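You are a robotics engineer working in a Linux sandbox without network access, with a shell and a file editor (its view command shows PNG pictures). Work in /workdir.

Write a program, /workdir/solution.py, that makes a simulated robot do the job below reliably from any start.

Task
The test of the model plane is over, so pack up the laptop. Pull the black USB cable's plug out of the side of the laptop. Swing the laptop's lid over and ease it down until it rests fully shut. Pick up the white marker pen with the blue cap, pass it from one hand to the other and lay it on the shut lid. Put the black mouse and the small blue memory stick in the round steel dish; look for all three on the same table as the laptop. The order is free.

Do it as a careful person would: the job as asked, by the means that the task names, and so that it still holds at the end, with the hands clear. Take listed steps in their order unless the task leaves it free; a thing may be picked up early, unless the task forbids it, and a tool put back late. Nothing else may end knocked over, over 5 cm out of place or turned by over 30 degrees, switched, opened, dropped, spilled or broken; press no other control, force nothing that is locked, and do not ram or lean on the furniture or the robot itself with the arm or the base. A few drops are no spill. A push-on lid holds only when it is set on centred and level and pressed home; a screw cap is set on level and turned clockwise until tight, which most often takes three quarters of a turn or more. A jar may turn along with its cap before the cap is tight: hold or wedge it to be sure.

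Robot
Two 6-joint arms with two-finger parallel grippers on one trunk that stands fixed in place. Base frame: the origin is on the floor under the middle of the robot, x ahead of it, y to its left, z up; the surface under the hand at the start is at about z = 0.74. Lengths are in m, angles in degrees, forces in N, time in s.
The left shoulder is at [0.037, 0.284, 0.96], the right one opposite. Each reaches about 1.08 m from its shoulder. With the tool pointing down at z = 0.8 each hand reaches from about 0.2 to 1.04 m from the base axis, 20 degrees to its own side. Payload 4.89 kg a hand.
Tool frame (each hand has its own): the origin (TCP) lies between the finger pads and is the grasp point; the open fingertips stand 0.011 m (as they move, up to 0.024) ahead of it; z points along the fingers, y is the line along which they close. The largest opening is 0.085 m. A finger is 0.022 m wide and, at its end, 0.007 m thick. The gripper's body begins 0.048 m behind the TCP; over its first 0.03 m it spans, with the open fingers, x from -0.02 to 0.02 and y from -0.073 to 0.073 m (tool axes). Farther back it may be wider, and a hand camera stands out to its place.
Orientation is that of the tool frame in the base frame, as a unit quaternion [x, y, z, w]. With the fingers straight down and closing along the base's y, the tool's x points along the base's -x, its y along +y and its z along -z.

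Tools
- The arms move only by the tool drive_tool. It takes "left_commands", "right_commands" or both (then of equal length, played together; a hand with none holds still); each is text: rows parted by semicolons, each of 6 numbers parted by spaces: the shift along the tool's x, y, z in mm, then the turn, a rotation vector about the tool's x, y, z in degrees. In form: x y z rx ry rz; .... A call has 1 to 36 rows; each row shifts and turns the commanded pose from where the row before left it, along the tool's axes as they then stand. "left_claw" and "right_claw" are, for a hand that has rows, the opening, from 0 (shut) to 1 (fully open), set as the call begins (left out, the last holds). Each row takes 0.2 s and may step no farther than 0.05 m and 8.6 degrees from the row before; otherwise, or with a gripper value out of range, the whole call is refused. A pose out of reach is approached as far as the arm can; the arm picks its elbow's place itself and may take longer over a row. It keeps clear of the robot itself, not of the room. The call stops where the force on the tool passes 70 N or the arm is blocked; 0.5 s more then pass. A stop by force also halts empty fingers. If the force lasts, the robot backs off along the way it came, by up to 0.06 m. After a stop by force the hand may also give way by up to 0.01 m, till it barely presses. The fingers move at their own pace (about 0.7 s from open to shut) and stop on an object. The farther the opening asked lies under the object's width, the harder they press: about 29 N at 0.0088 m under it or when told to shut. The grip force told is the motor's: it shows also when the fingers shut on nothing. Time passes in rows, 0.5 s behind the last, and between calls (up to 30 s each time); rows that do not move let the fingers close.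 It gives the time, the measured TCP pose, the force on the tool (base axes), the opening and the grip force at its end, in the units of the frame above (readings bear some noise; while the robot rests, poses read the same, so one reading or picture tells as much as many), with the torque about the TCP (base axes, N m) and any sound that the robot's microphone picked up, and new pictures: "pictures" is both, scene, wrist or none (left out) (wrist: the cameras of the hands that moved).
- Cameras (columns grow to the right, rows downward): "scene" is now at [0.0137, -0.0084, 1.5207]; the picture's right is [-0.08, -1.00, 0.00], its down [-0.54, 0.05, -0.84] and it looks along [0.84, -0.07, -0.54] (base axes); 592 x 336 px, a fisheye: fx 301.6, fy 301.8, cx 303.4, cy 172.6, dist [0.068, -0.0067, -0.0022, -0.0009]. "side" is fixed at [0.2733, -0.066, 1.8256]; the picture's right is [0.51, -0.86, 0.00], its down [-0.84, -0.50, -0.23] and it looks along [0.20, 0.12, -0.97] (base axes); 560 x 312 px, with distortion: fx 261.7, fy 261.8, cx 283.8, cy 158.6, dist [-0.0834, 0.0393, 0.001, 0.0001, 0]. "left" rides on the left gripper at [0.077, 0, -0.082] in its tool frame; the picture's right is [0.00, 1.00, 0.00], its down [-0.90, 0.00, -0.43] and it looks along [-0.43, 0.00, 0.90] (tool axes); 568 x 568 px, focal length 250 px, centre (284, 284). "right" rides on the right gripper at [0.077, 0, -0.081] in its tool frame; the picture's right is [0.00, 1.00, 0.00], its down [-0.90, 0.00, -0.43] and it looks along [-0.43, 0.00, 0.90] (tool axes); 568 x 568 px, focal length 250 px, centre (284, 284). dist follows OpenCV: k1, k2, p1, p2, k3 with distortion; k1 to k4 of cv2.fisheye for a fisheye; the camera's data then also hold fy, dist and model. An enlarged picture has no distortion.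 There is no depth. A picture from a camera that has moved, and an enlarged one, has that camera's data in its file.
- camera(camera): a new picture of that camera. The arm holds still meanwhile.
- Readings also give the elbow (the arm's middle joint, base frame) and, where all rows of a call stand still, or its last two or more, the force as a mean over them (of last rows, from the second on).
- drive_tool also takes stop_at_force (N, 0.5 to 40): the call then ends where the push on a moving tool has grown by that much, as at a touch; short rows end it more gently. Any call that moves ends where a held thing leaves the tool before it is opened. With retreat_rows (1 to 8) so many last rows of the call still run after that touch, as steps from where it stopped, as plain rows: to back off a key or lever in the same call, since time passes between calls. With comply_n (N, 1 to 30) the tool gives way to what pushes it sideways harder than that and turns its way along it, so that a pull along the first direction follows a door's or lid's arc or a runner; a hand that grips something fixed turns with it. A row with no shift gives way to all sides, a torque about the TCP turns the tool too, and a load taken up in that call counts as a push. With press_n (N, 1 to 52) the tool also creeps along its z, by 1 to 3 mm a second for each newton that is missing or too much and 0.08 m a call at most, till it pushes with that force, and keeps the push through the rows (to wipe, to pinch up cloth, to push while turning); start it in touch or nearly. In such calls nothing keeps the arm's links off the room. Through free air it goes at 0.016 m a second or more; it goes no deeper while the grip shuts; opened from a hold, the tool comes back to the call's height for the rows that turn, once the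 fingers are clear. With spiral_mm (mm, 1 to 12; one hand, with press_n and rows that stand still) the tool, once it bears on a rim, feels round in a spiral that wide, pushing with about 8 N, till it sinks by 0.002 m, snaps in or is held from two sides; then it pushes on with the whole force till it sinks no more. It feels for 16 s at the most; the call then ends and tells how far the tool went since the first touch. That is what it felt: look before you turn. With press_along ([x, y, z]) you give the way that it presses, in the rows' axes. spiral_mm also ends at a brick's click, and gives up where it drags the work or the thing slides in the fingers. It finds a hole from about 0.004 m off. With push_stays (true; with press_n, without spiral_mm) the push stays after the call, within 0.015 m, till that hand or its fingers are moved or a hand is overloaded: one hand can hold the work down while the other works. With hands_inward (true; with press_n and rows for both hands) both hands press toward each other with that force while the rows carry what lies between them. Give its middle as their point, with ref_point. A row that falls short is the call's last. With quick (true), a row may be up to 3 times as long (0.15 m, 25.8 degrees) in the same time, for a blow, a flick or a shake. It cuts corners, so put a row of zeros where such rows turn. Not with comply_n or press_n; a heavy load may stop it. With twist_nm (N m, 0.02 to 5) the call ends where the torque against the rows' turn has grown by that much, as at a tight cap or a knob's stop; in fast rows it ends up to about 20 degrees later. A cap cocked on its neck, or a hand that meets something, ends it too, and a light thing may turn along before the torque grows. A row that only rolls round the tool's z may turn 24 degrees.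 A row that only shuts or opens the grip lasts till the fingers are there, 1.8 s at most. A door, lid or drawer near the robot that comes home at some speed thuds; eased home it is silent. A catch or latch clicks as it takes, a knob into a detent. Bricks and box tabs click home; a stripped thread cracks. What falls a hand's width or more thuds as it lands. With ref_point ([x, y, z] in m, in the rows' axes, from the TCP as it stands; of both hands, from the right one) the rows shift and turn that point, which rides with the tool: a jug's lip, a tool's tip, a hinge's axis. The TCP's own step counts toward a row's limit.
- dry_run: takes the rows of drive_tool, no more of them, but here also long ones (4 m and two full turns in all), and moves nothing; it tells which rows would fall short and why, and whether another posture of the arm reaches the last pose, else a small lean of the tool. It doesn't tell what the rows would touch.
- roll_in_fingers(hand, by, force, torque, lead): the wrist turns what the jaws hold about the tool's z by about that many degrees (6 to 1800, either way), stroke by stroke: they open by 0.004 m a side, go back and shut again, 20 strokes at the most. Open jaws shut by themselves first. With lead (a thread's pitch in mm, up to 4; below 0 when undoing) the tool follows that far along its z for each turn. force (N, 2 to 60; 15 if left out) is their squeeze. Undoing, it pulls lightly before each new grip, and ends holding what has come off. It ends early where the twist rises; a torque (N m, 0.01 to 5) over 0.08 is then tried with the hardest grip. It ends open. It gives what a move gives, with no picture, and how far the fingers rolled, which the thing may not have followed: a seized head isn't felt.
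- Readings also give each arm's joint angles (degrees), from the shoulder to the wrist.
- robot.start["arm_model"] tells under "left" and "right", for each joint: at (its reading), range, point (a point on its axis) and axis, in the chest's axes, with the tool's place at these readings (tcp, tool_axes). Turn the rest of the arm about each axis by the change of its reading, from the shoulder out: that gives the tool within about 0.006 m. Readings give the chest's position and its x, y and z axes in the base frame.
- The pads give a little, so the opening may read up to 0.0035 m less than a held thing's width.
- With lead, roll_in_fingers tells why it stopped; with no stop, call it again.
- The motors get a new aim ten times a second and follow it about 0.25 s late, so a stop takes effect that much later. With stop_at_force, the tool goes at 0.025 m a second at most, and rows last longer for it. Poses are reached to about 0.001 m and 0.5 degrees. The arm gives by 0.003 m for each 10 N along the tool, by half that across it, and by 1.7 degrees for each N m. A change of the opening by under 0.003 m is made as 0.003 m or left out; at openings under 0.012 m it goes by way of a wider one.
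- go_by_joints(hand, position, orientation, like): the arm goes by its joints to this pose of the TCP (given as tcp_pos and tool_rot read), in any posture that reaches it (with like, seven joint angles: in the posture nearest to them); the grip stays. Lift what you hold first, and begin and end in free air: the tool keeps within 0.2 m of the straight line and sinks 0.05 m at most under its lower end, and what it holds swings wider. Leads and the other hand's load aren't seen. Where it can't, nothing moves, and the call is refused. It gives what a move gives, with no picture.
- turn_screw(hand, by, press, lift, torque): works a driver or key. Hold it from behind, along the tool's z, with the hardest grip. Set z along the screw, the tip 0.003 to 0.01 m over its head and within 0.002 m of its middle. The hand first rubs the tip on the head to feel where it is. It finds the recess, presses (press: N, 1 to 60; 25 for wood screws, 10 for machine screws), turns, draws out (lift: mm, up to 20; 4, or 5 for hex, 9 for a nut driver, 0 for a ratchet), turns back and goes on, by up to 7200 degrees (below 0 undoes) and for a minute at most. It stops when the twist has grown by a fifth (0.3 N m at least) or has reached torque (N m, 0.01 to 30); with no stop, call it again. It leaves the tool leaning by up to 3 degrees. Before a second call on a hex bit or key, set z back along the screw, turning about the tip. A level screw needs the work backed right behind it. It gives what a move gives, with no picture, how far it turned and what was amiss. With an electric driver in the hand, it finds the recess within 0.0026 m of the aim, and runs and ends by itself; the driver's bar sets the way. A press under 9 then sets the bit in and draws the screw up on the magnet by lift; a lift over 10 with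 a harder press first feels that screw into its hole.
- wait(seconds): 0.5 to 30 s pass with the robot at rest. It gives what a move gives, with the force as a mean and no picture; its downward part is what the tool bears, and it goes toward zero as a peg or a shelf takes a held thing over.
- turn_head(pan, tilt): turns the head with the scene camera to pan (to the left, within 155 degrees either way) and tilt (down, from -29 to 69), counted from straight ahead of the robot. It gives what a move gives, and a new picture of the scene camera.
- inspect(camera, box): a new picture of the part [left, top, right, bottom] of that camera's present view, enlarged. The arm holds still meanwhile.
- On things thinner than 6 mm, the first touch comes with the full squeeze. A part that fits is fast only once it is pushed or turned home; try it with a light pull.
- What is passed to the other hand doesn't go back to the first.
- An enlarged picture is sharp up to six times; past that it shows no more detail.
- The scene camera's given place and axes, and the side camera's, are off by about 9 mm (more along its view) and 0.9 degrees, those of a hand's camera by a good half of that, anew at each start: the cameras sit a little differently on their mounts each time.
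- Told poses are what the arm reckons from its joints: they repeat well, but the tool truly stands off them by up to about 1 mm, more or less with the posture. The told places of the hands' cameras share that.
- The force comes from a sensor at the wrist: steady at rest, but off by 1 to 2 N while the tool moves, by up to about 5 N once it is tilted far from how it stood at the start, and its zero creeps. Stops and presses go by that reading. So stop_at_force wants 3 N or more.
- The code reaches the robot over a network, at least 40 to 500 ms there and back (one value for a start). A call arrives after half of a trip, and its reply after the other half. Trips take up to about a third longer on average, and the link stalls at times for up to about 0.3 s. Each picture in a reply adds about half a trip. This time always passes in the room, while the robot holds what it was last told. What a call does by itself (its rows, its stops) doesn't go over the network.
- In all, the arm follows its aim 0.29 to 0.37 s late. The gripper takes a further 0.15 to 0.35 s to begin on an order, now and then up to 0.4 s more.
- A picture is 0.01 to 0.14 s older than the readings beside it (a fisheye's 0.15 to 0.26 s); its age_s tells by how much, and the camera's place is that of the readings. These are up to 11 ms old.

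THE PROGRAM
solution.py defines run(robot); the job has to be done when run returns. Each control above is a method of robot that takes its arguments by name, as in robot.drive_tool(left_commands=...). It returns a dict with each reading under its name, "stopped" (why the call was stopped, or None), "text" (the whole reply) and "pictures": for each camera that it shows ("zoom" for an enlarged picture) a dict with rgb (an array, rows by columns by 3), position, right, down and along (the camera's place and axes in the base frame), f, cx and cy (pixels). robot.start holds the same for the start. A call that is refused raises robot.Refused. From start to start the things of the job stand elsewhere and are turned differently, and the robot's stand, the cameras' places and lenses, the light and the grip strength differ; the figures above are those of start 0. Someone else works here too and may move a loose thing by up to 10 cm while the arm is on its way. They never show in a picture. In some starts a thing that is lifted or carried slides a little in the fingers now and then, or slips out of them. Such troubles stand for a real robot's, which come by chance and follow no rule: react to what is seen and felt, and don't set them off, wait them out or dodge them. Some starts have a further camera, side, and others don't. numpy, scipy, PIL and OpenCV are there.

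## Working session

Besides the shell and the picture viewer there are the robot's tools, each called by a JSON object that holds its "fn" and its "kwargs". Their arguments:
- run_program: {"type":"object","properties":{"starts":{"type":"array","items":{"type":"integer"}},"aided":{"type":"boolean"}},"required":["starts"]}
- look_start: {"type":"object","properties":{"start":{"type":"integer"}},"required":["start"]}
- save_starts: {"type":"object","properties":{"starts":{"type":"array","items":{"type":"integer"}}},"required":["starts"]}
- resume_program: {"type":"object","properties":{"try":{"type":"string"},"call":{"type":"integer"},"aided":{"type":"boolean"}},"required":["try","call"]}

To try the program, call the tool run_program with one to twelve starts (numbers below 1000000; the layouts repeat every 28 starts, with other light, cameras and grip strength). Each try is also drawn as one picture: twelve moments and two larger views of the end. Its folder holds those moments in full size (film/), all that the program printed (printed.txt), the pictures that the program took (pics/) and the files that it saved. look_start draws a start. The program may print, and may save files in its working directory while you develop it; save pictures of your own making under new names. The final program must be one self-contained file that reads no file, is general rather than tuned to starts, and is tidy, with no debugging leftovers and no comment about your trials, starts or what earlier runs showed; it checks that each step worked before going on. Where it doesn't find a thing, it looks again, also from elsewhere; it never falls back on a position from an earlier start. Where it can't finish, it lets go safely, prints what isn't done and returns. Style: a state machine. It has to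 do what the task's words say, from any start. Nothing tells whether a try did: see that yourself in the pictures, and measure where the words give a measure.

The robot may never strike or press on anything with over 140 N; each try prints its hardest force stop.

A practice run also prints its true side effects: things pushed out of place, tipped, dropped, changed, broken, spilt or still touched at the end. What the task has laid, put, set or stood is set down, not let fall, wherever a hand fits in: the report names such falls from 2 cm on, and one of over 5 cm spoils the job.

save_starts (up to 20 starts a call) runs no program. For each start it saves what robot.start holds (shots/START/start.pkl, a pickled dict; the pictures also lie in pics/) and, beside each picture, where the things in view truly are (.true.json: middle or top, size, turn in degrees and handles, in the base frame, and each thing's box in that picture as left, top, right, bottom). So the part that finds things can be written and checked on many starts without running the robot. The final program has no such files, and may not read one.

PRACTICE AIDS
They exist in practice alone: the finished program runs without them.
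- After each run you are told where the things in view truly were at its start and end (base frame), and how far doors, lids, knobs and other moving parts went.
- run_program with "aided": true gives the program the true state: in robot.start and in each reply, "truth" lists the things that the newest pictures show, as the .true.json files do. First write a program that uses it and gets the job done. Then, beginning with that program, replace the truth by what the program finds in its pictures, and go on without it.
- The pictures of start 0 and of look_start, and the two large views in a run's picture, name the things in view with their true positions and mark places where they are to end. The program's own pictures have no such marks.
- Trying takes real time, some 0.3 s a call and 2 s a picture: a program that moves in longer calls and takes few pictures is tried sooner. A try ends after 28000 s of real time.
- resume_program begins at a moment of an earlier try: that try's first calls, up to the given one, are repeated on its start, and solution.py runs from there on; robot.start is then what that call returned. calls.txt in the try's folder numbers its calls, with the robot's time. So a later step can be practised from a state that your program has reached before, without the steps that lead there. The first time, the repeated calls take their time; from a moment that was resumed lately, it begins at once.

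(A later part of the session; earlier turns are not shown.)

View /workdir/runs/007_start66/film.png

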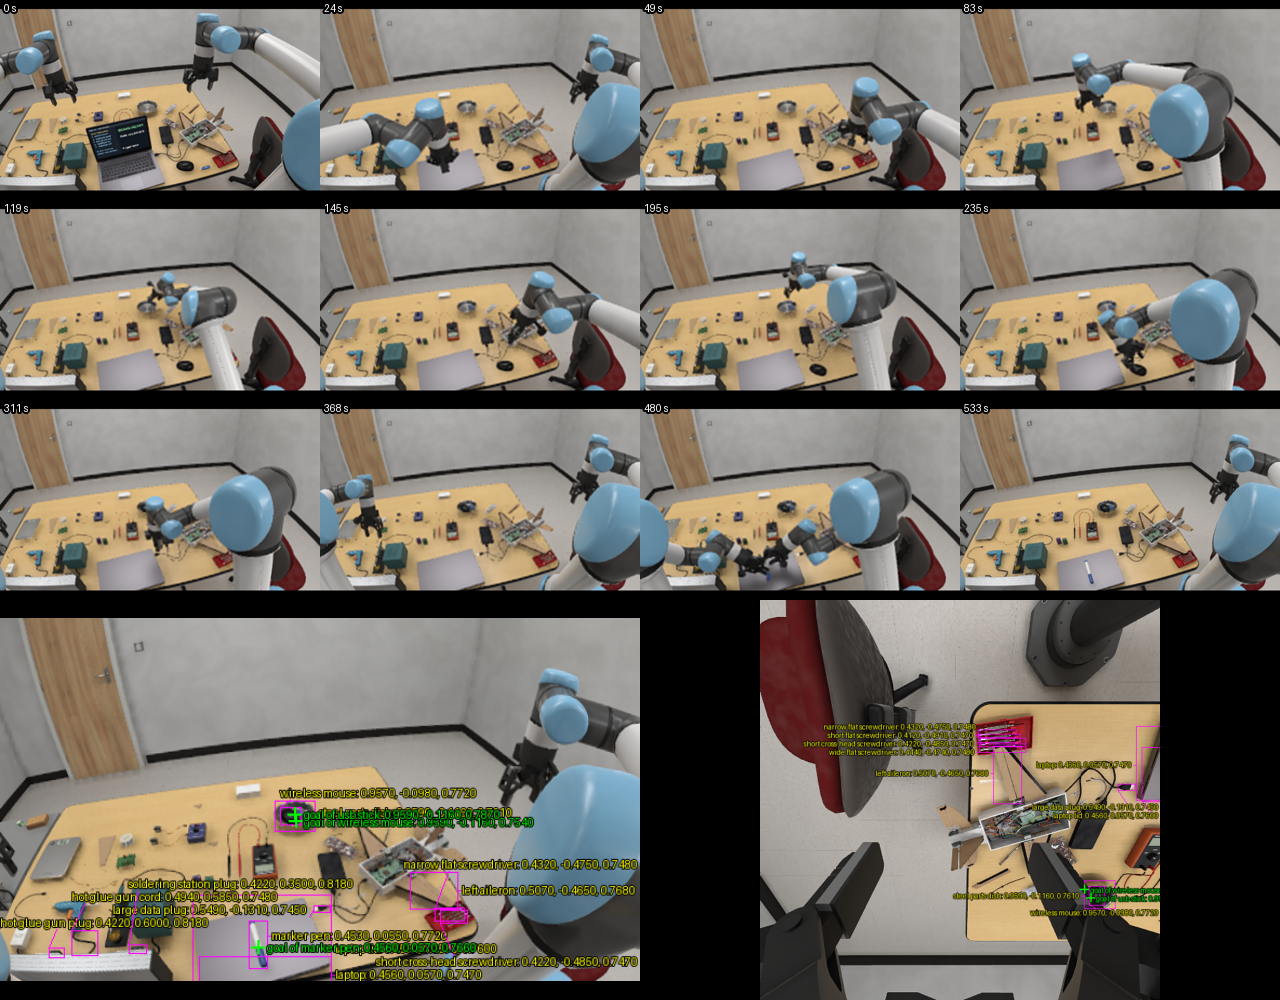

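```bash
cd /workdir/dev; ls; cat build.py; cat p1_geometry.py
```

```text
build.py
cal0.py
col.py
common.py
devtail.py
fix10_left.npy
fix10_right.npy
hm0.py
hm1.py
hm2.py
lib.py
lib0.py
lib1.py
n.sh
p1_geometry.py
p2_vision.py
p3_hand.py
p4_job.py
rep.py
sol.py
t1.py
t2.py
t3.py
t4.py
t5.py
t6.py
t7.py
v
import sys
parts=[open('/workdir/dev/'+f).read().strip('\n') for f in('p1_geometry.py','p2_vision.py','p3_hand.py','p4_job.py')]
src='\n\n\n'.join(parts)+'\n'
open('/workdir/dev/sol.py','w').write(src)
if 'dev' in sys.argv: src+=open('/workdir/dev/devtail.py').read()
if len(sys.argv)>1: open('/workdir/solution.py','w').write(src)
"""Pack up the laptop: shut the lid, stow stick and mouse in the dish, unplug, pass the marker onto the lid.

Everything is found with the hand cameras. Before a pick, the hand takes a ring of pictures; these calibrate
its camera and give a height map of the surroundings, against which the grasp and the way out are planned.
Lengths are in metres and angles in degrees, in the robot's base frame unless said otherwise.
"""

import itertools
from collections import Counter, namedtuple
from enum import Enum, auto
from functools import lru_cache

import cv2
import numpy as np
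from scipy import ndimage
from scipy.optimize import least_squares
from scipy.spatial.distance import cdist
from scipy.spatial.transform import Rotation

TABLE = 0.74
LID_TOP = TABLE + 0.0225
DISH_FLOOR = TABLE + 0.014
DISH_RIM = TABLE + 0.042
DISH_ROOM = 0.061                       # radius of the dish's floor
LAPTOP_HALF = (0.11, 0.16)              # front to back, side to side
HINGE = np.array([0.107, 0.0, 0.018])   # from the table under the laptop's middle, in its axes
LID_LENGTH = 0.215
PLUG_LENGTH = 0.02                      # of the body by which it is held
WOOD_TINT = np.array([0.0, -0.15, -0.48])   # logarithms of the table's red, green and blue, relative to its red

FULL_OPENING = 0.085
CAMERA = np.array([0.077, 0.0, -0.082])
FREE_HEIGHT = TABLE + 0.22              # above this, a hand clears all but the open lid
UP = np.array([0.0, 0.0, 1.0])
POINTING_DOWN = np.diag([-1.0, 1.0, -1.0])


class Setback(Exception):
    """A step did not work out; its chore is taken up afresh."""


# ---------------------------------------------------------------- geometry

class Pose:
    """A place and an orientation."""

    def __init__(self, pos, rot):
        self.pos, self.rot = np.asarray(pos, float), np.asarray(rot, float)

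    def __matmul__(self, other):
        return Pose(self.apply(other.pos), self.rot @ other.rot)

    def apply(self, points):
        return np.asarray(points) @ self.rot.T + self.pos

    def inverse(self):
        return Pose(-self.pos @ self.rot, self.rot.T)

    def shifted(self, shift):
        return Pose(self.pos + shift, self.rot)

    def at_height(self, z):
        return Pose([self.pos[0], self.pos[1], z], self.rot)


BASE = Pose(np.zeros(3), np.eye(3))


def unit(vector):
    return vector / max(np.linalg.norm(vector), 1e-9)


def turn(axis, angle):
    return Rotation.from_rotvec(np.radians(angle) * np.asarray(axis, float)).as_matrix()


def heading(yaw):
    return np.array([np.cos(np.radians(yaw)), np.sin(np.radians(yaw)), 0.0])


def bearing(vector):
    return np.degrees(np.arctan2(vector[1], vector[0]))


def apart(a, b):
    """Distance as seen from above."""
    return np.hypot(a[0] - b[0], a[1] - b[1])


def tool_axes(yaw=0.0, pitch=0.0, roll=0.0):
    """Fingers down; pitch points them along the heading, away from the camera, and roll to its left."""
    return Rotation.from_euler("ZXY", [yaw, roll, -pitch], degrees=True).as_matrix() @ POINTING_DOWN


def swing(direction):
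    """The rotation vector that takes straight down into this direction."""
    return unit(np.cross(-UP, direction)) * np.arccos(np.clip(-unit(direction)[2], -1, 1))


def ramp(value, low, high):
    return np.clip((value - low) / (high - low), 0, 1)


# ---------------------------------------------------------------- the gripper's shape

def tip_lead(opening):
    """How far the fingertips stand ahead of the TCP."""
    return np.sqrt(0.0575 ** 2 - (opening / 2 - 0.0057) ** 2) - 0.033


def bar(start, end, radius, half_breadth):
    """Balls (x, y, z, radius) that fill a link between two (y, z) points."""
    along = np.linspace(start, end, int(np.hypot(*np.subtract(end, start)) / radius) + 2)
    across = np.linspace(radius - half_breadth, half_breadth - radius, int(2 * half_breadth / radius) - 1)
    return [(x, y, z, radius) for x in across for y, z in along]


@lru_cache(maxsize=64)
def gripper_parts(opening):
    """Pads, linkage, body and camera, each as balls in the tool frame."""
    gap, tip, share = opening / 2, tip_lead(opening), opening / FULL_OPENING
    knuckle, elbow = (gap + 0.0255, tip - 0.051), (0.055 + 0.011 * share - 0.004 * share ** 2, -0.0635 - 0.024 * share)
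    pad = np.array(bar((gap + 0.004, tip - 0.004), (gap + 0.004, tip - 0.036), 0.004, 0.011))
    links = np.array(bar((gap + 0.008, tip - 0.028), knuckle, 0.006, 0.0135)
                     + bar(knuckle, elbow, 0.006, 0.0135)
                     + bar(elbow, (0.031, -0.0835), 0.006, 0.0135)
                     + bar((gap + 0.0075, tip - 0.0445), (0.013, -0.0775), 0.006, 0.0195))
    body = [(0, y, -0.09, 0.028) for y in (-0.016, 0, 0.016)] + [(0, 0, z, 0.04) for z in np.arange(-0.11, -0.2, -0.015)]
    camera = [(0.045, 0, -0.1, 0.02), (0.062, 0, -0.098, 0.02), (0.08, 0, -0.092, 0.024)]
    mirror = [1, -1, 1, 1]
    return [np.vstack([pad, pad * mirror]), np.vstack([links, links * mirror]), np.array(body), np.array(camera)]


def placed(balls, pose):
    return np.column_stack([pose.apply(balls[:, :3]), balls[:, 3]])
```

```bash
cd /workdir/dev; cat p2_vision.py
```

```text
# ---------------------------------------------------------------- pictures

def white_balance(rgb):
    """The gains for red, green and blue that give the table, the warmest large area in view, the colour of wood."""
    pixels = np.log(cv2.blur(rgb, (5, 5))[::3, ::3].reshape(-1, 3) + 5.0)
    tints = (pixels - pixels[:, :1])[(pixels[:, 1] > np.log(70)) & (pixels[:, 0] < np.log(255))]
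    tints = tints[np.abs(tints[:, 1] - tints[:, 2] / 3) < 0.14]
    gains = np.exp(WOOD_TINT - np.median(tints[tints[:, 2] < np.percentile(tints[:, 2], 10) + 0.15], axis=0))
    return (gains / gains.min()).astype(np.float32)


class Picture:
    """A hand camera's picture, with its colours sorted and the robot's own parts masked."""

    def __init__(self, data, gains, mount, in_the_way):
        self.rgb, self.focal = data["rgb"], data["f"]
        self.centre = np.array([data["cx"], data["cy"]]) - 0.5
        self.told = Pose(data["position"], np.column_stack([data["right"], data["down"], data["along"]]))
        self.remount(np.zeros(6) if mount is None else mount)
        self.clear = self.mask(in_the_way, 18 if mount is None else 5)
        self.colours = self.sort_colours(gains)

    def remount(self, mount):
        """Correct the told place by a shift and a rotation vector in the camera's axes."""
        self.pose = self.told @ Pose(mount[:3], Rotation.from_rotvec(mount[3:]).as_matrix())

    def project(self, points):
        local = (points - self.pose.pos) @ self.pose.rot
        return self.focal * local[..., :2] / np.maximum(local[..., 2:], 1e-3) + self.centre

    def rays(self, pixels):
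        rays = np.column_stack([(pixels - self.centre) / self.focal, np.ones(len(pixels))]) @ self.pose.rot.T
        return rays / np.linalg.norm(rays, axis=1, keepdims=True)

    def mask(self, balls, margin):
        clear = np.full(self.rgb.shape[:2], 255, np.uint8)
        clear[int(0.82 * len(clear)):] = 0
        offsets = balls[:, :3] - self.pose.pos
        for pixel, offset, radius in zip(self.project(balls[:, :3]), offsets, balls[:, 3]):
            depth = offset @ self.pose.rot[:, 2]
            if depth > 2 * radius:
                size = self.focal * radius * np.linalg.norm(offset) / depth ** 2 + margin
                cv2.circle(clear, tuple(int(v) for v in pixel), int(size), 0, -1)
        return clear

    def sort_colours(self, gains):
        """For each kind of surface, how much each pixel looks like it; the table sets the scale of brightness."""
        red, green, blue = cv2.split(np.minimum((cv2.GaussianBlur(np.float32(self.rgb), (0, 0), 0.6) + 5) * gains, 260))
        warm = np.maximum(np.log(blue / red) / WOOD_TINT[2], np.log(blue / green) / (WOOD_TINT[2] - WOOD_TINT[1]))
        woody = ramp(warm, 0.35, 0.75) * ramp(np.abs(np.log(green / red) - WOOD_TINT[1]), 0.33, 0.2)
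        table = (self.clear > 0) & (woody > 0.9) & (green > 70)
        table_light = np.median(green[table]) if table.mean() > 0.02 else 185
        light = green / table_light
        dark = ramp(light, 0.42, 0.26)
        greenish = (green - red) / np.maximum(blue - red, 1)
        bluish = (ramp(np.log(blue / red), 0.15, 0.4) * ramp(np.abs(greenish - 0.28), 0.3, 0.18)
                  * ramp(blue / table_light, 0.25, 0.4))
        spread = np.log(np.maximum.reduce([red, green, blue]) / np.minimum.reduce([red, green, blue]))
        grey = ramp(spread, 0.5, 0.3) * ramp(warm, 0.75, 0.35) * (1 - dark)
        wood = woody * (1 - dark)
        kinds = {"dark": dark, "wood": wood, "blue": bluish, "grey": grey, "white": grey * ramp(light, 0.5, 0.8),
                 "ground": np.minimum(wood + grey, 1)}
        seen = self.clear / np.float32(255)
        return {name: np.float32(np.dstack([amount * seen, seen])) for name, amount in kinds.items()}

    def sample(self, kind, points):
        """For each row of points: how many of them show this kind of surface, and how many are in view."""
        pixels = np.float32(self.project(points))
        amount, seen = cv2.remap(self.colours[kind.split()[-1]], pixels, None, cv2.INTER_LINEAR).sum(1).T
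        return seen - amount if kind.startswith("not ") else amount, seen


def corner_features(picture):
    doubled = cv2.resize(cv2.cvtColor(picture.rgb, cv2.COLOR_RGB2GRAY), None, fx=2, fy=2, interpolation=cv2.INTER_CUBIC)
    sift = cv2.SIFT_create(2500, contrastThreshold=0.02, enable_precise_upscale=True)
    corners, looks = sift.detectAndCompute(doubled, cv2.resize(picture.clear, None, fx=2, fy=2))
    if len(corners) < 2:
        raise Setback("a picture shows nothing")
    return np.array([corner.pt for corner in corners]) / 2 - 0.25, np.sqrt(looks / looks.sum(1, keepdims=True))


def cross_rays(first, first_pixels, second, second_pixels):
    """For matched pixels: the height at which their rays pass each other, and their miss in pixels."""
    a, b = first.rays(first_pixels), second.rays(second_pixels)
    normal, base = np.cross(a, b), second.pose.pos - first.pose.pos
    square = np.maximum((normal ** 2).sum(1), 1e-9)
    along_a, along_b = [(np.cross(base, other) * normal).sum(1) / square for other in (b, a)]
    miss = normal @ base / np.sqrt(square) / np.hypot(along_a, along_b) * first.focal
    return first.pose.pos[2] + along_a * a[:, 2], miss


def calibrate(pictures):
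    """How the camera truly sits on its mount: the correction that makes the rays to matched features meet."""
    matches = []
    for (first, (pixels_a, looks_a)), (second, (pixels_b, looks_b)) in itertools.combinations(
            [(picture, corner_features(picture)) for picture in pictures], 2):
        unlike = np.sqrt(np.maximum(2 - 2 * looks_a @ looks_b.T, 0))
        partner, (best, next_best) = unlike.argmin(1), np.partition(unlike, 1, axis=1)[:, :2].T
        sure = (best < 0.8 * next_best) & (unlike.argmin(0)[partner] == np.arange(len(partner)))
        a, b = pixels_a[sure], pixels_b[partner[sure]]
        height, miss = cross_rays(first, a, second, b)
        fair = (np.abs(miss) < 14) & (height > TABLE - 0.06) & (height < FREE_HEIGHT)
        matches.append((first, a[fair], second, b[fair]))

    def misses(mount):
        for picture in pictures:
            picture.remount(mount)
        return np.concatenate([cross_rays(*match)[1] for match in matches] + [mount[:3] * 60, mount[3:] * 30])

    mount = np.zeros(6)
    for tolerance in (2.0, 0.4):
        mount = least_squares(misses, mount, loss="cauchy", f_scale=tolerance, x_scale=0.005).x
    if (np.abs(misses(mount)) < 1).sum() < 150:
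        raise Setback("too few features to calibrate the camera")
    return mount


# ---------------------------------------------------------------- finding things by their looks

class Sighting(Pose):
    """Where a shape was seen: on its support under its middle, turned by yaw."""

    def __init__(self, pos, yaw, score):
        super().__init__(pos, turn(UP, yaw))
        self.yaw, self.score = yaw, score


def region(inside, step, height, reach=0.2):
    """Grid points at a height, for which inside(x, y) holds."""
    line = (np.arange(-round(reach / step), round(reach / step)) + 0.5) * step
    x, y = np.meshgrid(line, line)
    keep = inside(x, y)
    return np.column_stack([x[keep], y[keep], np.full(keep.sum(), height)])


def box(back, front, half_width):
    """How far (x, y) lies outside a rectangle."""
    return lambda x, y: np.maximum(np.maximum(back - x, x - front), np.abs(y) - half_width)


def band(outside, low, high, step, height):
    return region(lambda x, y: (outside(x, y) > low) & (outside(x, y) <= high), step, height)


class Shape:
    """A thing's looks, as parts (kind of surface, weight, points); the first part's middle seeds the search."""

    def __init__(self, parts, grid, yaws, least):
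        self.parts, self.grid, self.yaws, self.least = parts, grid, np.array(yaws, float), least
        self.radius = max(np.hypot(*points[:, :2].T).max() for _, _, points in parts)
        shuffle = np.random.default_rng(0).permutation
        self.sketch = [(kind, weight, shuffle(points)[:40]) for kind, weight, points in parts]

    @staticmethod
    def spread(points, places, frame):
        """The points for each of the places (x, y, z, yaw), which are given in the frame."""
        cos, sin = (f(np.radians(places[:, 3:])) for f in (np.cos, np.sin))
        x, y, z = points.T
        return frame.apply(np.stack([cos * x - sin * y + places[:, :1], sin * x + cos * y + places[:, 1:2],
                                     z + places[:, 2:3]], -1))

    def scores(self, parts, pictures, places, frame):
        """How well all parts agree with the pictures; the worst pictures are left out, as it may be hidden there."""
        logs = np.zeros((len(pictures), len(places)))
        for kind, weight, points in parts:
            world = self.spread(points, places, frame)
            for row, picture in zip(logs, pictures):
                amount, seen = picture.sample(kind, world)
                row += weight * np.log(amount / np.maximum(seen, 0.35 * len(points)) + 0.05)
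        each = np.exp(logs / sum(weight for _, weight, _ in parts)) - 0.05
        return np.sort(each, axis=0)[len(pictures) * 2 // 5:].mean(0)

    def seeds(self, pictures, around, reach, levels, yaws, frame):
        kind, _, points = self.parts[0]
        anchor = points.mean(0)
        spots = np.vstack([region(lambda x, y: np.hypot(x, y) < reach, self.grid, level + anchor[2], reach)
                           for level in levels]) + [around[0], around[1], 0]
        votes = sum(picture.sample(kind, frame.apply(spots)[:, None])[0] for picture in pictures)
        spots = spots[votes > 0.3 * len(pictures)]
        return np.vstack([np.column_stack([spots - turn(UP, yaw) @ anchor, np.full(len(spots), yaw)]) for yaw in yaws])

    def refine(self, pictures, place, frame=BASE):
        """The best place near this one. More than two pictures also tell the height of the support."""
        steps = np.array([self.grid / 2, self.grid / 2, 0.003 * (len(pictures) > 2),
                          np.degrees(self.grid / 2 / self.radius) * (len(self.yaws) > 1)])
        moves = np.unique(np.array(list(itertools.product((-1, 0, 1), repeat=4))) * steps, axis=0)
        for _ in range(30):
            scores = self.scores(self.parts, pictures, place + moves, frame)
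            move = moves[scores.argmax()]
            place = place + move
            if not move.any():
                moves = moves / 2
                if moves[:, 0].max() < 0.0002:
                    break
        return Sighting(place[:3], place[3], scores.max())

    def find_all(self, pictures, around, reach, levels=(TABLE,), yaws=None, frame=BASE, leniency=0.0):
        """The sightings within reach of a point, the best first."""
        least = self.least - leniency
        places = self.seeds(pictures, around, reach, levels, self.yaws if yaws is None else yaws, frame)
        if not len(places):
            return []
        rough = np.concatenate([self.scores(self.sketch, pictures, lot, frame)
                                for lot in np.array_split(places, len(places) // 5000 + 1)])
        sightings = []
        while len(sightings) < 5 and rough.max() > 0.7 * least:
            place = places[rough.argmax()]
            sightings.append(self.refine(pictures, place, frame))
            alike = (np.cos(np.radians(places[:, 3] - place[3])) > 0) | (np.ptp(self.yaws) < 180)
            rough[alike & (apart(places.T, place) < 0.8 * self.radius)] = 0
        return sorted((seen for seen in sightings if seen.score > least), key=lambda seen: -seen.score)

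    def find(self, *where, **how):
        return next(iter(self.find_all(*where, **how)), None)


def stick_shape():
    body, z = box(-0.029, 0.016, 0.009), 0.005
    return Shape([("blue", 2, band(body, -1, 0, 0.0015, z)),
                  ("not blue", 2, band(body, 0, 0.007, 0.0015, z)),
                  ("not wood", 0.5, band(box(0.017, 0.028, 0.005), -1, 0, 0.0015, z))], 0.005, range(0, 360, 15), 0.66)


def mouse_shape():
    def outline(x, y):
        return (np.abs(x / 0.046) ** 2.5 + np.abs(y / 0.028) ** 2.5) ** 0.4

    return Shape([("dark", 1, band(outline, 0, 1, 0.003, 0.009)),
                  ("dark", 1, band(outline, 0.75, 1, 0.002, 0.009)),
                  ("ground", 2, band(outline, 1, 1.25, 0.002, 0.009))], 0.008, range(0, 180, 15), 0.8)


def marker_shape():
    cap, barrel, end, z = box(0.019, 0.0675, 0.009), box(-0.06, 0.019, 0.008), box(-0.0675, -0.06, 0.008), 0.009

    def beside(x, y):
        return (np.abs(y) > 0.009) & (np.abs(y) < 0.016) & (barrel(x, 0) < 0)

    def rounded(points):
        over_barrel = np.abs(points[:, 0]) < 0.0675
        return points + UP * (over_barrel * np.sqrt(np.maximum(0.008 ** 2 - points[:, 1] ** 2, 0)))[:, None]

    return Shape([("blue", 1, rounded(band(cap, -1, 0, 0.002, z))),
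                  ("blue", 0.4, rounded(band(end, -1, 0, 0.0015, z))),
                  ("white", 1, rounded(band(barrel, -1, 0, 0.002, z))),
                  ("not blue", 1, rounded(band(lambda x, y: np.minimum(cap(x, y), end(x, y)), 0, 0.007, 0.002, z))),
                  ("not white", 0.3, region(beside, 0.002, z))], 0.005, range(0, 360, 5), 0.58)


def plug_shape():
    """The origin is the middle of its body; x points to the socket."""
    half, z = PLUG_LENGTH / 2, 0.009

    def beside(x, y):
        return (box(-half - 0.006, half - 0.002, 0.016)(x, y) < 0) & (np.abs(y) > np.where(x > -half, 0.008, 0.006))

    return Shape([("dark", 2, band(box(-half, half, 0.008), -1, 0, 0.001, z)),
                  ("dark", 0.5, band(box(-half - 0.01, -half, 0.003), -1, 0, 0.001, z)),
                  ("not dark", 2, region(beside, 0.001, z))], 0.003, range(0, 360, 10), 0.7)


def dish_shape():
    z = DISH_RIM - TABLE
    return Shape([("not wood", 0.5, band(np.hypot, 0, 0.06, 0.008, z)),
                  ("not wood", 1, band(np.hypot, 0.064, 0.075, 0.003, z)),
                  ("grey", 0.5, band(np.hypot, 0.056, 0.074, 0.005, z)),
                  ("wood", 1.5, band(np.hypot, 0.075, 0.086, 0.003, z))], 0.008, [0], 0.78)


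def laptop_shape(lid_angle):
    """The laptop with its lid shut (0), or open far enough to show its screen; x points to the hinge."""
    depth, width = LAPTOP_HALF
    outline = box(-depth, depth, width)
    z = 0.015 if lid_angle else LID_TOP - TABLE
    rim, surround = band(outline, -0.012, 0, 0.004, z), band(outline, 0, 0.012, 0.004, z)
    if not lid_angle:
        return Shape([("grey", 1, band(outline, -1, 0, 0.015, z)), ("grey", 1.5, rim),
                      ("not grey", 1.2, surround[surround[:, 0] > -depth]),
                      ("not grey", 0.3, surround[surround[:, 0] < -depth])], 0.014, range(-40, 41, 5), 0.8)
    screen = box(-LID_LENGTH / 2, LID_LENGTH / 2, width)
    lid = Pose(HINGE, turn([0, 1, 0], lid_angle)) @ Pose([-LID_LENGTH / 2, 0, 0], np.eye(3))
    around_screen = band(screen, 0, 0.015, 0.005, 0)
    return Shape([("grey", 1, band(box(-depth, -0.02, width), -1, 0, 0.012, z)), ("grey", 1, rim),
                  ("not grey", 1, surround[surround[:, 0] < depth - 0.02]),
                  ("dark", 0.7, lid.apply(band(screen, -1, 0, 0.015, 0))),
                  ("dark", 0.7, lid.apply(band(screen, -0.015, 0, 0.005, 0))),
                  ("not dark", 1, lid.apply(around_screen))], 0.014, range(-40, 41, 5), 0.6)


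DISH, SHUT_LAPTOP = dish_shape(), laptop_shape(0)
OPEN_LAPTOPS = {angle: laptop_shape(angle) for angle in (110, 95, 125)}


# ---------------------------------------------------------------- what stands in the way

class HeightMap:
    """The heights of the edges around a point, from pictures taken all round it. All under an edge counts as solid."""

    CELL, CELLS = 0.002, 240
    LEVELS = np.arange(TABLE - 0.009, TABLE + 0.18, 0.003)
    WITNESSES = 4

    def __init__(self, pictures, middle):
        self.corner = np.array(middle[:2]) - self.CELL * self.CELLS / 2
        images = [np.dstack([16 * np.sqrt(cv2.GaussianBlur(picture.rgb.astype(np.float32), (0, 0), 0.7)),
                             picture.clear / np.float32(255)]) for picture in pictures]
        agreement = np.array([self.agreement(pictures, images, level) for level in self.LEVELS])
        edges = [self.edge_cells(picture, image, agreement) for picture, image in zip(pictures, images)]
        votes = np.zeros(agreement.shape, np.uint8)
        for cells in edges:
            marked = np.zeros_like(votes)
            marked[tuple(cells)] = 1
            votes += ndimage.maximum_filter(marked, 3)
        cells = np.hstack(edges)
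        level, row, column = cells[:, votes[tuple(cells)] >= self.WITNESSES]
        self.heights = np.full((self.CELLS, self.CELLS), TABLE)
        np.maximum.at(self.heights, (row, column), self.LEVELS[level])
        self.distances = None

    def agreement(self, pictures, images, level):
        """How alike the pictures' gradients are when all are laid onto the plane at this level."""
        total = own = count = 0
        for picture, image in zip(pictures, images):
            lens = np.array([[picture.focal, 0, picture.centre[0]], [0, picture.focal, picture.centre[1]], [0, 0, 1]])
            plane = np.column_stack([[0, self.CELL, 0], [self.CELL, 0, 0], [*self.corner, level] - picture.pose.pos])
            flat = cv2.warpPerspective(image, lens @ picture.pose.rot.T @ plane, (self.CELLS, self.CELLS),
                                       flags=cv2.INTER_LINEAR | cv2.WARP_INVERSE_MAP)
            seen = cv2.erode((flat[..., 3] > 0.99).astype(np.float32), np.ones((5, 5)))
            slope = np.dstack([cv2.Sobel(flat[..., :3], -1, *order, scale=1 / 8) for order in ((1, 0), (0, 1))])
            energy = np.einsum("ijk,ijk->ij", slope, slope)
            gain = seen / np.sqrt(cv2.GaussianBlur(energy, (0, 0), 2) + 25)
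            total, own, count = total + slope * gain[..., None], own + energy * gain ** 2, count + seen
        shared = cv2.GaussianBlur(np.einsum("ijk,ijk->ij", total, total) - own, (0, 0), 1.2)
        return shared / np.maximum(count * (count - 1), 16) * (count >= self.WITNESSES)

    def edge_cells(self, picture, image, agreement):
        """For each edge pixel, the cell (level, row, column) on its ray where the pictures agree best."""
        edges = cv2.Canny(np.uint8(image[..., :3].clip(0, 255)), 22, 45, L2gradient=True) & picture.clear
        rays = picture.rays(np.argwhere(edges)[:, ::-1])
        rays = rays[rays[:, 2] < -0.45]
        run = (self.LEVELS - picture.pose.pos[2]) / rays[:, 2:]
        track = np.array([np.broadcast_to(np.arange(len(self.LEVELS)), run.shape)]
                         + [(picture.pose.pos[k] + rays[:, k:k + 1] * run - self.corner[k]) / self.CELL for k in (0, 1)])
        along = ndimage.map_coordinates(agreement, track, order=1)
        level, best = along.argmax(1), along.max(1)
        wholly_inside = (track[1:].min((0, 2)) > 0) & (track[1:].max((0, 2)) < self.CELLS - 1)
        good = (best > np.where(wholly_inside, 0.2, 0.45)) & (level < len(self.LEVELS) - 3)
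        return np.rint(track[:, np.flatnonzero(good), level[good]]).astype(int)

    def obstacles(self, spared=None, size=None):
        """What stands up from the table; or, with a thing to be spared, what else stands up from its support."""
        heights = self.heights.copy()
        if spared:
            spots = np.dstack([*np.indices(heights.shape) * self.CELL + self.corner[:, None, None], heights])
            within = np.abs(spared.inverse().apply(spots)) < [size[0] / 2 + 0.006, size[1] / 2 + 0.006, size[2] + 0.015]
            heights[within.all(-1) | (heights < spared.pos[2] + 0.004)] = TABLE
        solid = (heights > TABLE + 0.004) & (heights >= TABLE + np.arange(130)[:, None, None] * self.CELL)
        solid[0, 0, 0] = True
        return Terrain(np.float32(ndimage.distance_transform_edt(~solid) * self.CELL), [*self.corner, TABLE], self.CELL)


class Terrain:
    """Obstacles as a grid of distances."""

    def __init__(self, distances, corner, cell):
        self.distances, self.corner, self.cell = distances.transpose(1, 2, 0), corner, cell

    def room(self, balls):
        """How far the balls stay from the nearest obstacle."""
        cells = np.rint((balls[:, :3] - self.corner) / self.cell).astype(int).clip([-1, -1, 0])
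        inside = ((cells >= 0) & (cells < self.distances.shape)).all(1)
        return np.min(self.distances[tuple(cells[inside].T)] - balls[inside, 3], initial=1.0)


class Body:
    """An obstacle made of balls."""

    def __init__(self, balls):
        self.balls = balls

    def room(self, balls):
        return np.min(cdist(balls[:, :3], self.balls[:, :3]) - balls[:, 3:] - self.balls[:, 3])


def crowding(obstacles, parts, margin):
    """By how much the parts, taken together, come nearer to an obstacle than the margin."""
    return sum(max(margin - obstacle.room(balls), 0) for obstacle in obstacles for balls in parts)
```

```bash
cd /workdir/dev; cat p3_hand.py
```

```text
# ---------------------------------------------------------------- the things and the ways to hold them

class Thing:
    """Something to be picked up: its looks, its length, width and height, and the grips that suit it."""

    def __init__(self, name, shape, size, play, alongs, pitches, rolls=(0,)):
        self.name, self.shape, self.size = name, shape, size
        self.grips = [Grip(self, along, pitch, roll, size[1] + 2 * play * (0.7 if abs(roll) > 10 else 1),
                           4 * abs(abs(along) - abs(alongs[0])) + 0.004 * abs(pitch - pitches[0]) + 0.01 * abs(roll))
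                      for along, pitch, roll in itertools.product(alongs, pitches, rolls)]
        radius = size[1] / 2
        self.balls = np.array([(x, 0, radius, radius) for x in np.linspace(-1, 1, 13) * (size[0] / 2 - radius)])


class Grip(namedtuple("Grip", "thing along pitch roll opening dislike")):
    """Fingers closing across a thing's width, at a place along it."""

    def approach(self):
        return tool_axes(0, 0, self.roll)[:, 2]

    def pose(self):
        """The tool in the thing's frame, with its lowest corner just clear of the support."""
        _, width, height = self.thing.size
        rot = tool_axes(0, self.pitch, self.roll)
        sag = 0.011 * abs(rot[2, 0]) + (width / 2 + 0.007) * abs(rot[2, 1])
        clearance = 0.0004 if abs(self.roll) > 10 else 0.0015
        depth = (clearance + sag - height / 2) / self.approach()[2]
        tips = self.approach() * depth + [self.along + 0.0125 * np.sin(np.radians(self.pitch)), 0, height / 2]
        return Pose(tips - rot[:, 2] * tip_lead(width), rot)


STICK = Thing("memory stick", stick_shape(), (0.058, 0.018, 0.009), 0.007, (0, -0.008, 0.008), (-35, -20, 0), (0, -10, 10))
MOUSE = Thing("mouse", mouse_shape(), (0.092, 0.057, 0.035), 0.009, (0,), (-35, -20, 0))
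PLUG = Thing("plug", plug_shape(), (PLUG_LENGTH, 0.016, 0.012), 0.007, (-0.005, -0.007), (0,))
MARKER = Thing("marker", marker_shape(), (0.135, 0.018, 0.018), 0.007, (0.025, -0.025, 0.012, -0.012, 0, 0.04, -0.04),
               (0, -15, 15, -30, 30), (0, -10, 10, -16, 16, -22, 22))

Load = namedtuple("Load", "grip origin")        # how a thing is held, and a tool pose at which it may be put back
Posture = namedtuple("Posture", "stretch base_turn twist wrist")


# ---------------------------------------------------------------- an arm with its gripper and camera

class Hand:
    ROWS_PER_CALL, TURN_PER_ROW = 36, 7.5
    LEAST_STRETCH, MOST_STRETCH, MOST_TWIST = 0.22, 0.812, 170

    def __init__(self, robot, name, readings):
        self.robot, self.name, self.readings = robot, name, readings
        self.side = 1 if name == "left" else -1
        self.shoulder = np.array([0.06, 0.42 * self.side, 0.96])
        self.rest = Pose([0.45, 0.58 * self.side, 1.12], tool_axes())
        self.gains = white_balance(robot.start["pictures"][name]["rgb"])
        self.aim = self.pose
        self.other = self.mount = self.load = None

    @property
    def pose(self):
        return Pose(self.readings[self.name + "_tcp_pos"], Rotation.from_quat(self.readings[self.name + "_tool_rot"]).as_matrix())

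    @property
    def opening(self):
        return self.readings[self.name + "_gripper_width"]

    def holds(self, thing):
        return 0.4 * thing.size[1] < self.opening < thing.size[1] + 0.006

    # Reach

    def posture(self, pose):
        """How the arm stands at this pose, from the layout of its six joints."""
        wrist = pose.pos - 0.242 * pose.rot[:, 2]
        out = wrist - self.shoulder
        base_turn = bearing(out) + self.side * np.degrees(np.arcsin(0.134 / max(np.hypot(*out[:2]), 0.134)))
        across = heading(base_turn + 90)
        link = unit(np.cross(pose.rot[:, 2], across))
        joints = np.array([wrist, wrist - 0.1 * link, wrist - 0.1 * link + self.side * 0.134 * across])
        return Posture(np.linalg.norm(joints[2] - self.shoulder), base_turn, bearing(-link @ pose.rot),
                       np.column_stack([joints, np.full(3, 0.055)]))

    def overreach(self, pose):
        """By how much the pose is out of reach; 0 if it is not."""
        stretch, _, twist, _ = self.posture(pose)
        return max(stretch - self.MOST_STRETCH, self.LEAST_STRETCH - stretch, (abs(twist) - self.MOST_TWIST) / 200, 0)

    def within_reach(self, pose):
        inward = heading(bearing(self.shoulder - pose.pos))
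        for _ in range(60):
            if self.posture(pose).stretch < self.MOST_STRETCH:
                break
            pose = pose.shifted(0.01 * inward)
        return pose

    def parts(self, pose, opening):
        return [placed(balls, pose) for balls in gripper_parts(round(opening, 3))] + [self.posture(pose).wrist]

    def load_balls(self, pose):
        return placed(self.load.grip.thing.balls, pose @ self.load.grip.pose().inverse())

    # Moves

    def lean_and_yaw(self, pose):
        """An orientation as a swing after a yaw; the yaw is counted the way round that the last joint can go."""
        lean = swing(pose.rot[:, 2])
        yaw = bearing((Rotation.from_rotvec(-lean).as_matrix() @ pose.rot @ POINTING_DOWN)[:, 0])
        posture = self.posture(pose)
        return np.append(lean, yaw + 360 * round((posture.base_turn + posture.twist - yaw) / 360))

    def way(self, start, goal, step):
        """Poses from the start to the goal, none farther from the last than a row may go."""
        first, last = self.lean_and_yaw(start), self.lean_and_yaw(goal)
        angle = np.hypot(1.15 * (last[3] - first[3]), np.degrees(np.linalg.norm(last[:3] - first[:3])))
        count = int(np.ceil(max(1, np.linalg.norm(goal.pos - start.pos) / step, angle / self.TURN_PER_ROW)))
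        return [Pose(pos, Rotation.from_rotvec(turns[:3]).as_matrix() @ tool_axes(turns[3]))
                for pos, turns in zip(np.linspace(start.pos, goal.pos, count + 1), np.linspace(first, last, count + 1))][1:]

    def drive(self, goals, step=0.04, opening=None, **options):
        """Play the rows that lead through the goals. Gives the reason if they were stopped."""
        poses = [self.aim]
        for goal in goals:
            poses += self.way(poses[-1], goal, step)
        shifts = [before.inverse() @ after for before, after in zip(poses, poses[1:])]
        rows = [" ".join(f"{value:.3f}" for value in (*1000 * shift.pos, *np.degrees(Rotation.from_matrix(shift.rot).as_rotvec())))
                for shift in shifts]
        if opening is not None:
            options[self.name + "_claw"] = min(opening / FULL_OPENING, 1.0)
        for first in range(0, len(rows), self.ROWS_PER_CALL):
            options[self.name + "_commands"] = ";".join(rows[first:first + self.ROWS_PER_CALL])
            self.readings.update(self.robot.drive_tool(**options))
            if self.readings["stopped"]:
                break
        miss = poses[-1].inverse() @ self.pose
        if self.readings["stopped"] or np.linalg.norm(miss.pos) > 0.004:
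            self.aim = self.pose
        else:
            self.aim = poses[-1] @ Pose(0.2 * miss.pos, Rotation.from_rotvec(0.2 * Rotation.from_matrix(miss.rot).as_rotvec()).as_matrix())
        if self.load and not self.holds(self.load.grip.thing):
            raise Setback(f"the {self.load.grip.thing.name} slipped out of the {self.name} hand")
        return self.readings["stopped"]

    def move(self, *goals, step=0.04, opening=None, tolerance=0.004):
        """Go through free air."""
        for _ in range(2):
            stopped = self.drive(goals, step, opening)
            if stopped:
                raise Setback(f"the {self.name} hand was stopped: {stopped}")
            if np.linalg.norm(self.pose.pos - goals[-1].pos) < tolerance:
                return
            goals = goals[-1:]
        raise Setback(f"the {self.name} hand fell short of its goal")

    def feel(self, *goals, force=4):
        """Go slowly, up to the first touch. Gives the distance that was left to go."""
        self.drive(goals, 0.003, stop_at_force=force)
        return np.linalg.norm(self.pose.pos - goals[-1].pos)

    def set_opening(self, opening):
        self.readings.update(self.robot.drive_tool(**{self.name + "_commands": "0 0 0 0 0 0",
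                                                      self.name + "_claw": min(opening / FULL_OPENING, 1.0)}))

    def travel(self, goal, opening=None, tolerance=0.004):
        """Go to the goal by way of the free air above everything."""
        height = max(FREE_HEIGHT, goal.pos[2])
        if self.aim.pos[2] < FREE_HEIGHT - 0.03:
            self.move(self.within_reach(self.aim.at_height(FREE_HEIGHT)), tolerance=0.03)
        self.move(self.within_reach(goal.at_height(height)), goal, opening=opening, tolerance=tolerance)

    def park(self):
        if np.linalg.norm(self.aim.pos - self.rest.pos) > 0.02:
            self.travel(self.rest, FULL_OPENING, 0.02)

    def let_go(self, away=UP):
        """Open the fingers a little and draw them off."""
        width = self.load.grip.thing.size[1] - 0.001 if self.load else 0
        self.load = None
        self.set_opening(max(self.opening, width) + 0.009)
        self.move(self.aim.shifted(0.05 * away), step=0.01, tolerance=0.02)

    # Looks

    def look(self):
        data = self.robot.camera(camera=self.name)["pictures"][self.name]
        in_the_way = self.parts(self.pose, self.opening)[:2] + self.other.parts(self.other.pose, self.other.opening)
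        return Picture(data, self.gains, self.mount, np.vstack(in_the_way))

    def viewpoint(self, target, offset, yaw):
        """A pose in reach, with the camera near this offset from the target, that shows it above the fingers."""
        camera = np.array([target[0], target[1], TABLE]) + offset
        for _ in range(60):
            ahead, left, up = unit([target[0], target[1], TABLE] - camera) @ turn(UP, yaw)
            rot = tool_axes(yaw, np.degrees(np.arcsin(ahead)) - 8, np.degrees(np.arctan2(left, -up)))
            pose = Pose(camera - rot @ CAMERA, rot)
            if self.posture(pose).stretch < self.MOST_STRETCH - 0.01:
                break
            camera = camera + 0.01 * heading(bearing(self.shoulder - camera))
        return pose.at_height(max(pose.pos[2], FREE_HEIGHT - 0.01))

    def look_at(self, target, offset=(-0.06, 0, 0.4), yaw=0):
        self.other.park()
        self.travel(self.viewpoint(target, offset, yaw), FULL_OPENING, 0.06)
        return self.look()

    def survey(self, target):
        """A ring of pictures round the target. The first such ring calibrates the camera."""
        pictures = [self.look_at(target, (*0.01 * np.array(spot), 0.33), yaw) for spot, yaw in (
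            ((0, -11), 80), ((8, -8), 60), ((-8, -8), 40), ((-11, 0), 20), ((0, 0), 0), ((11, 0), -20),
            ((-8, 8), -40), ((8, 8), -60), ((0, 11), -80))]
        if self.mount is None:
            self.mount = calibrate(pictures)
        return pictures
```

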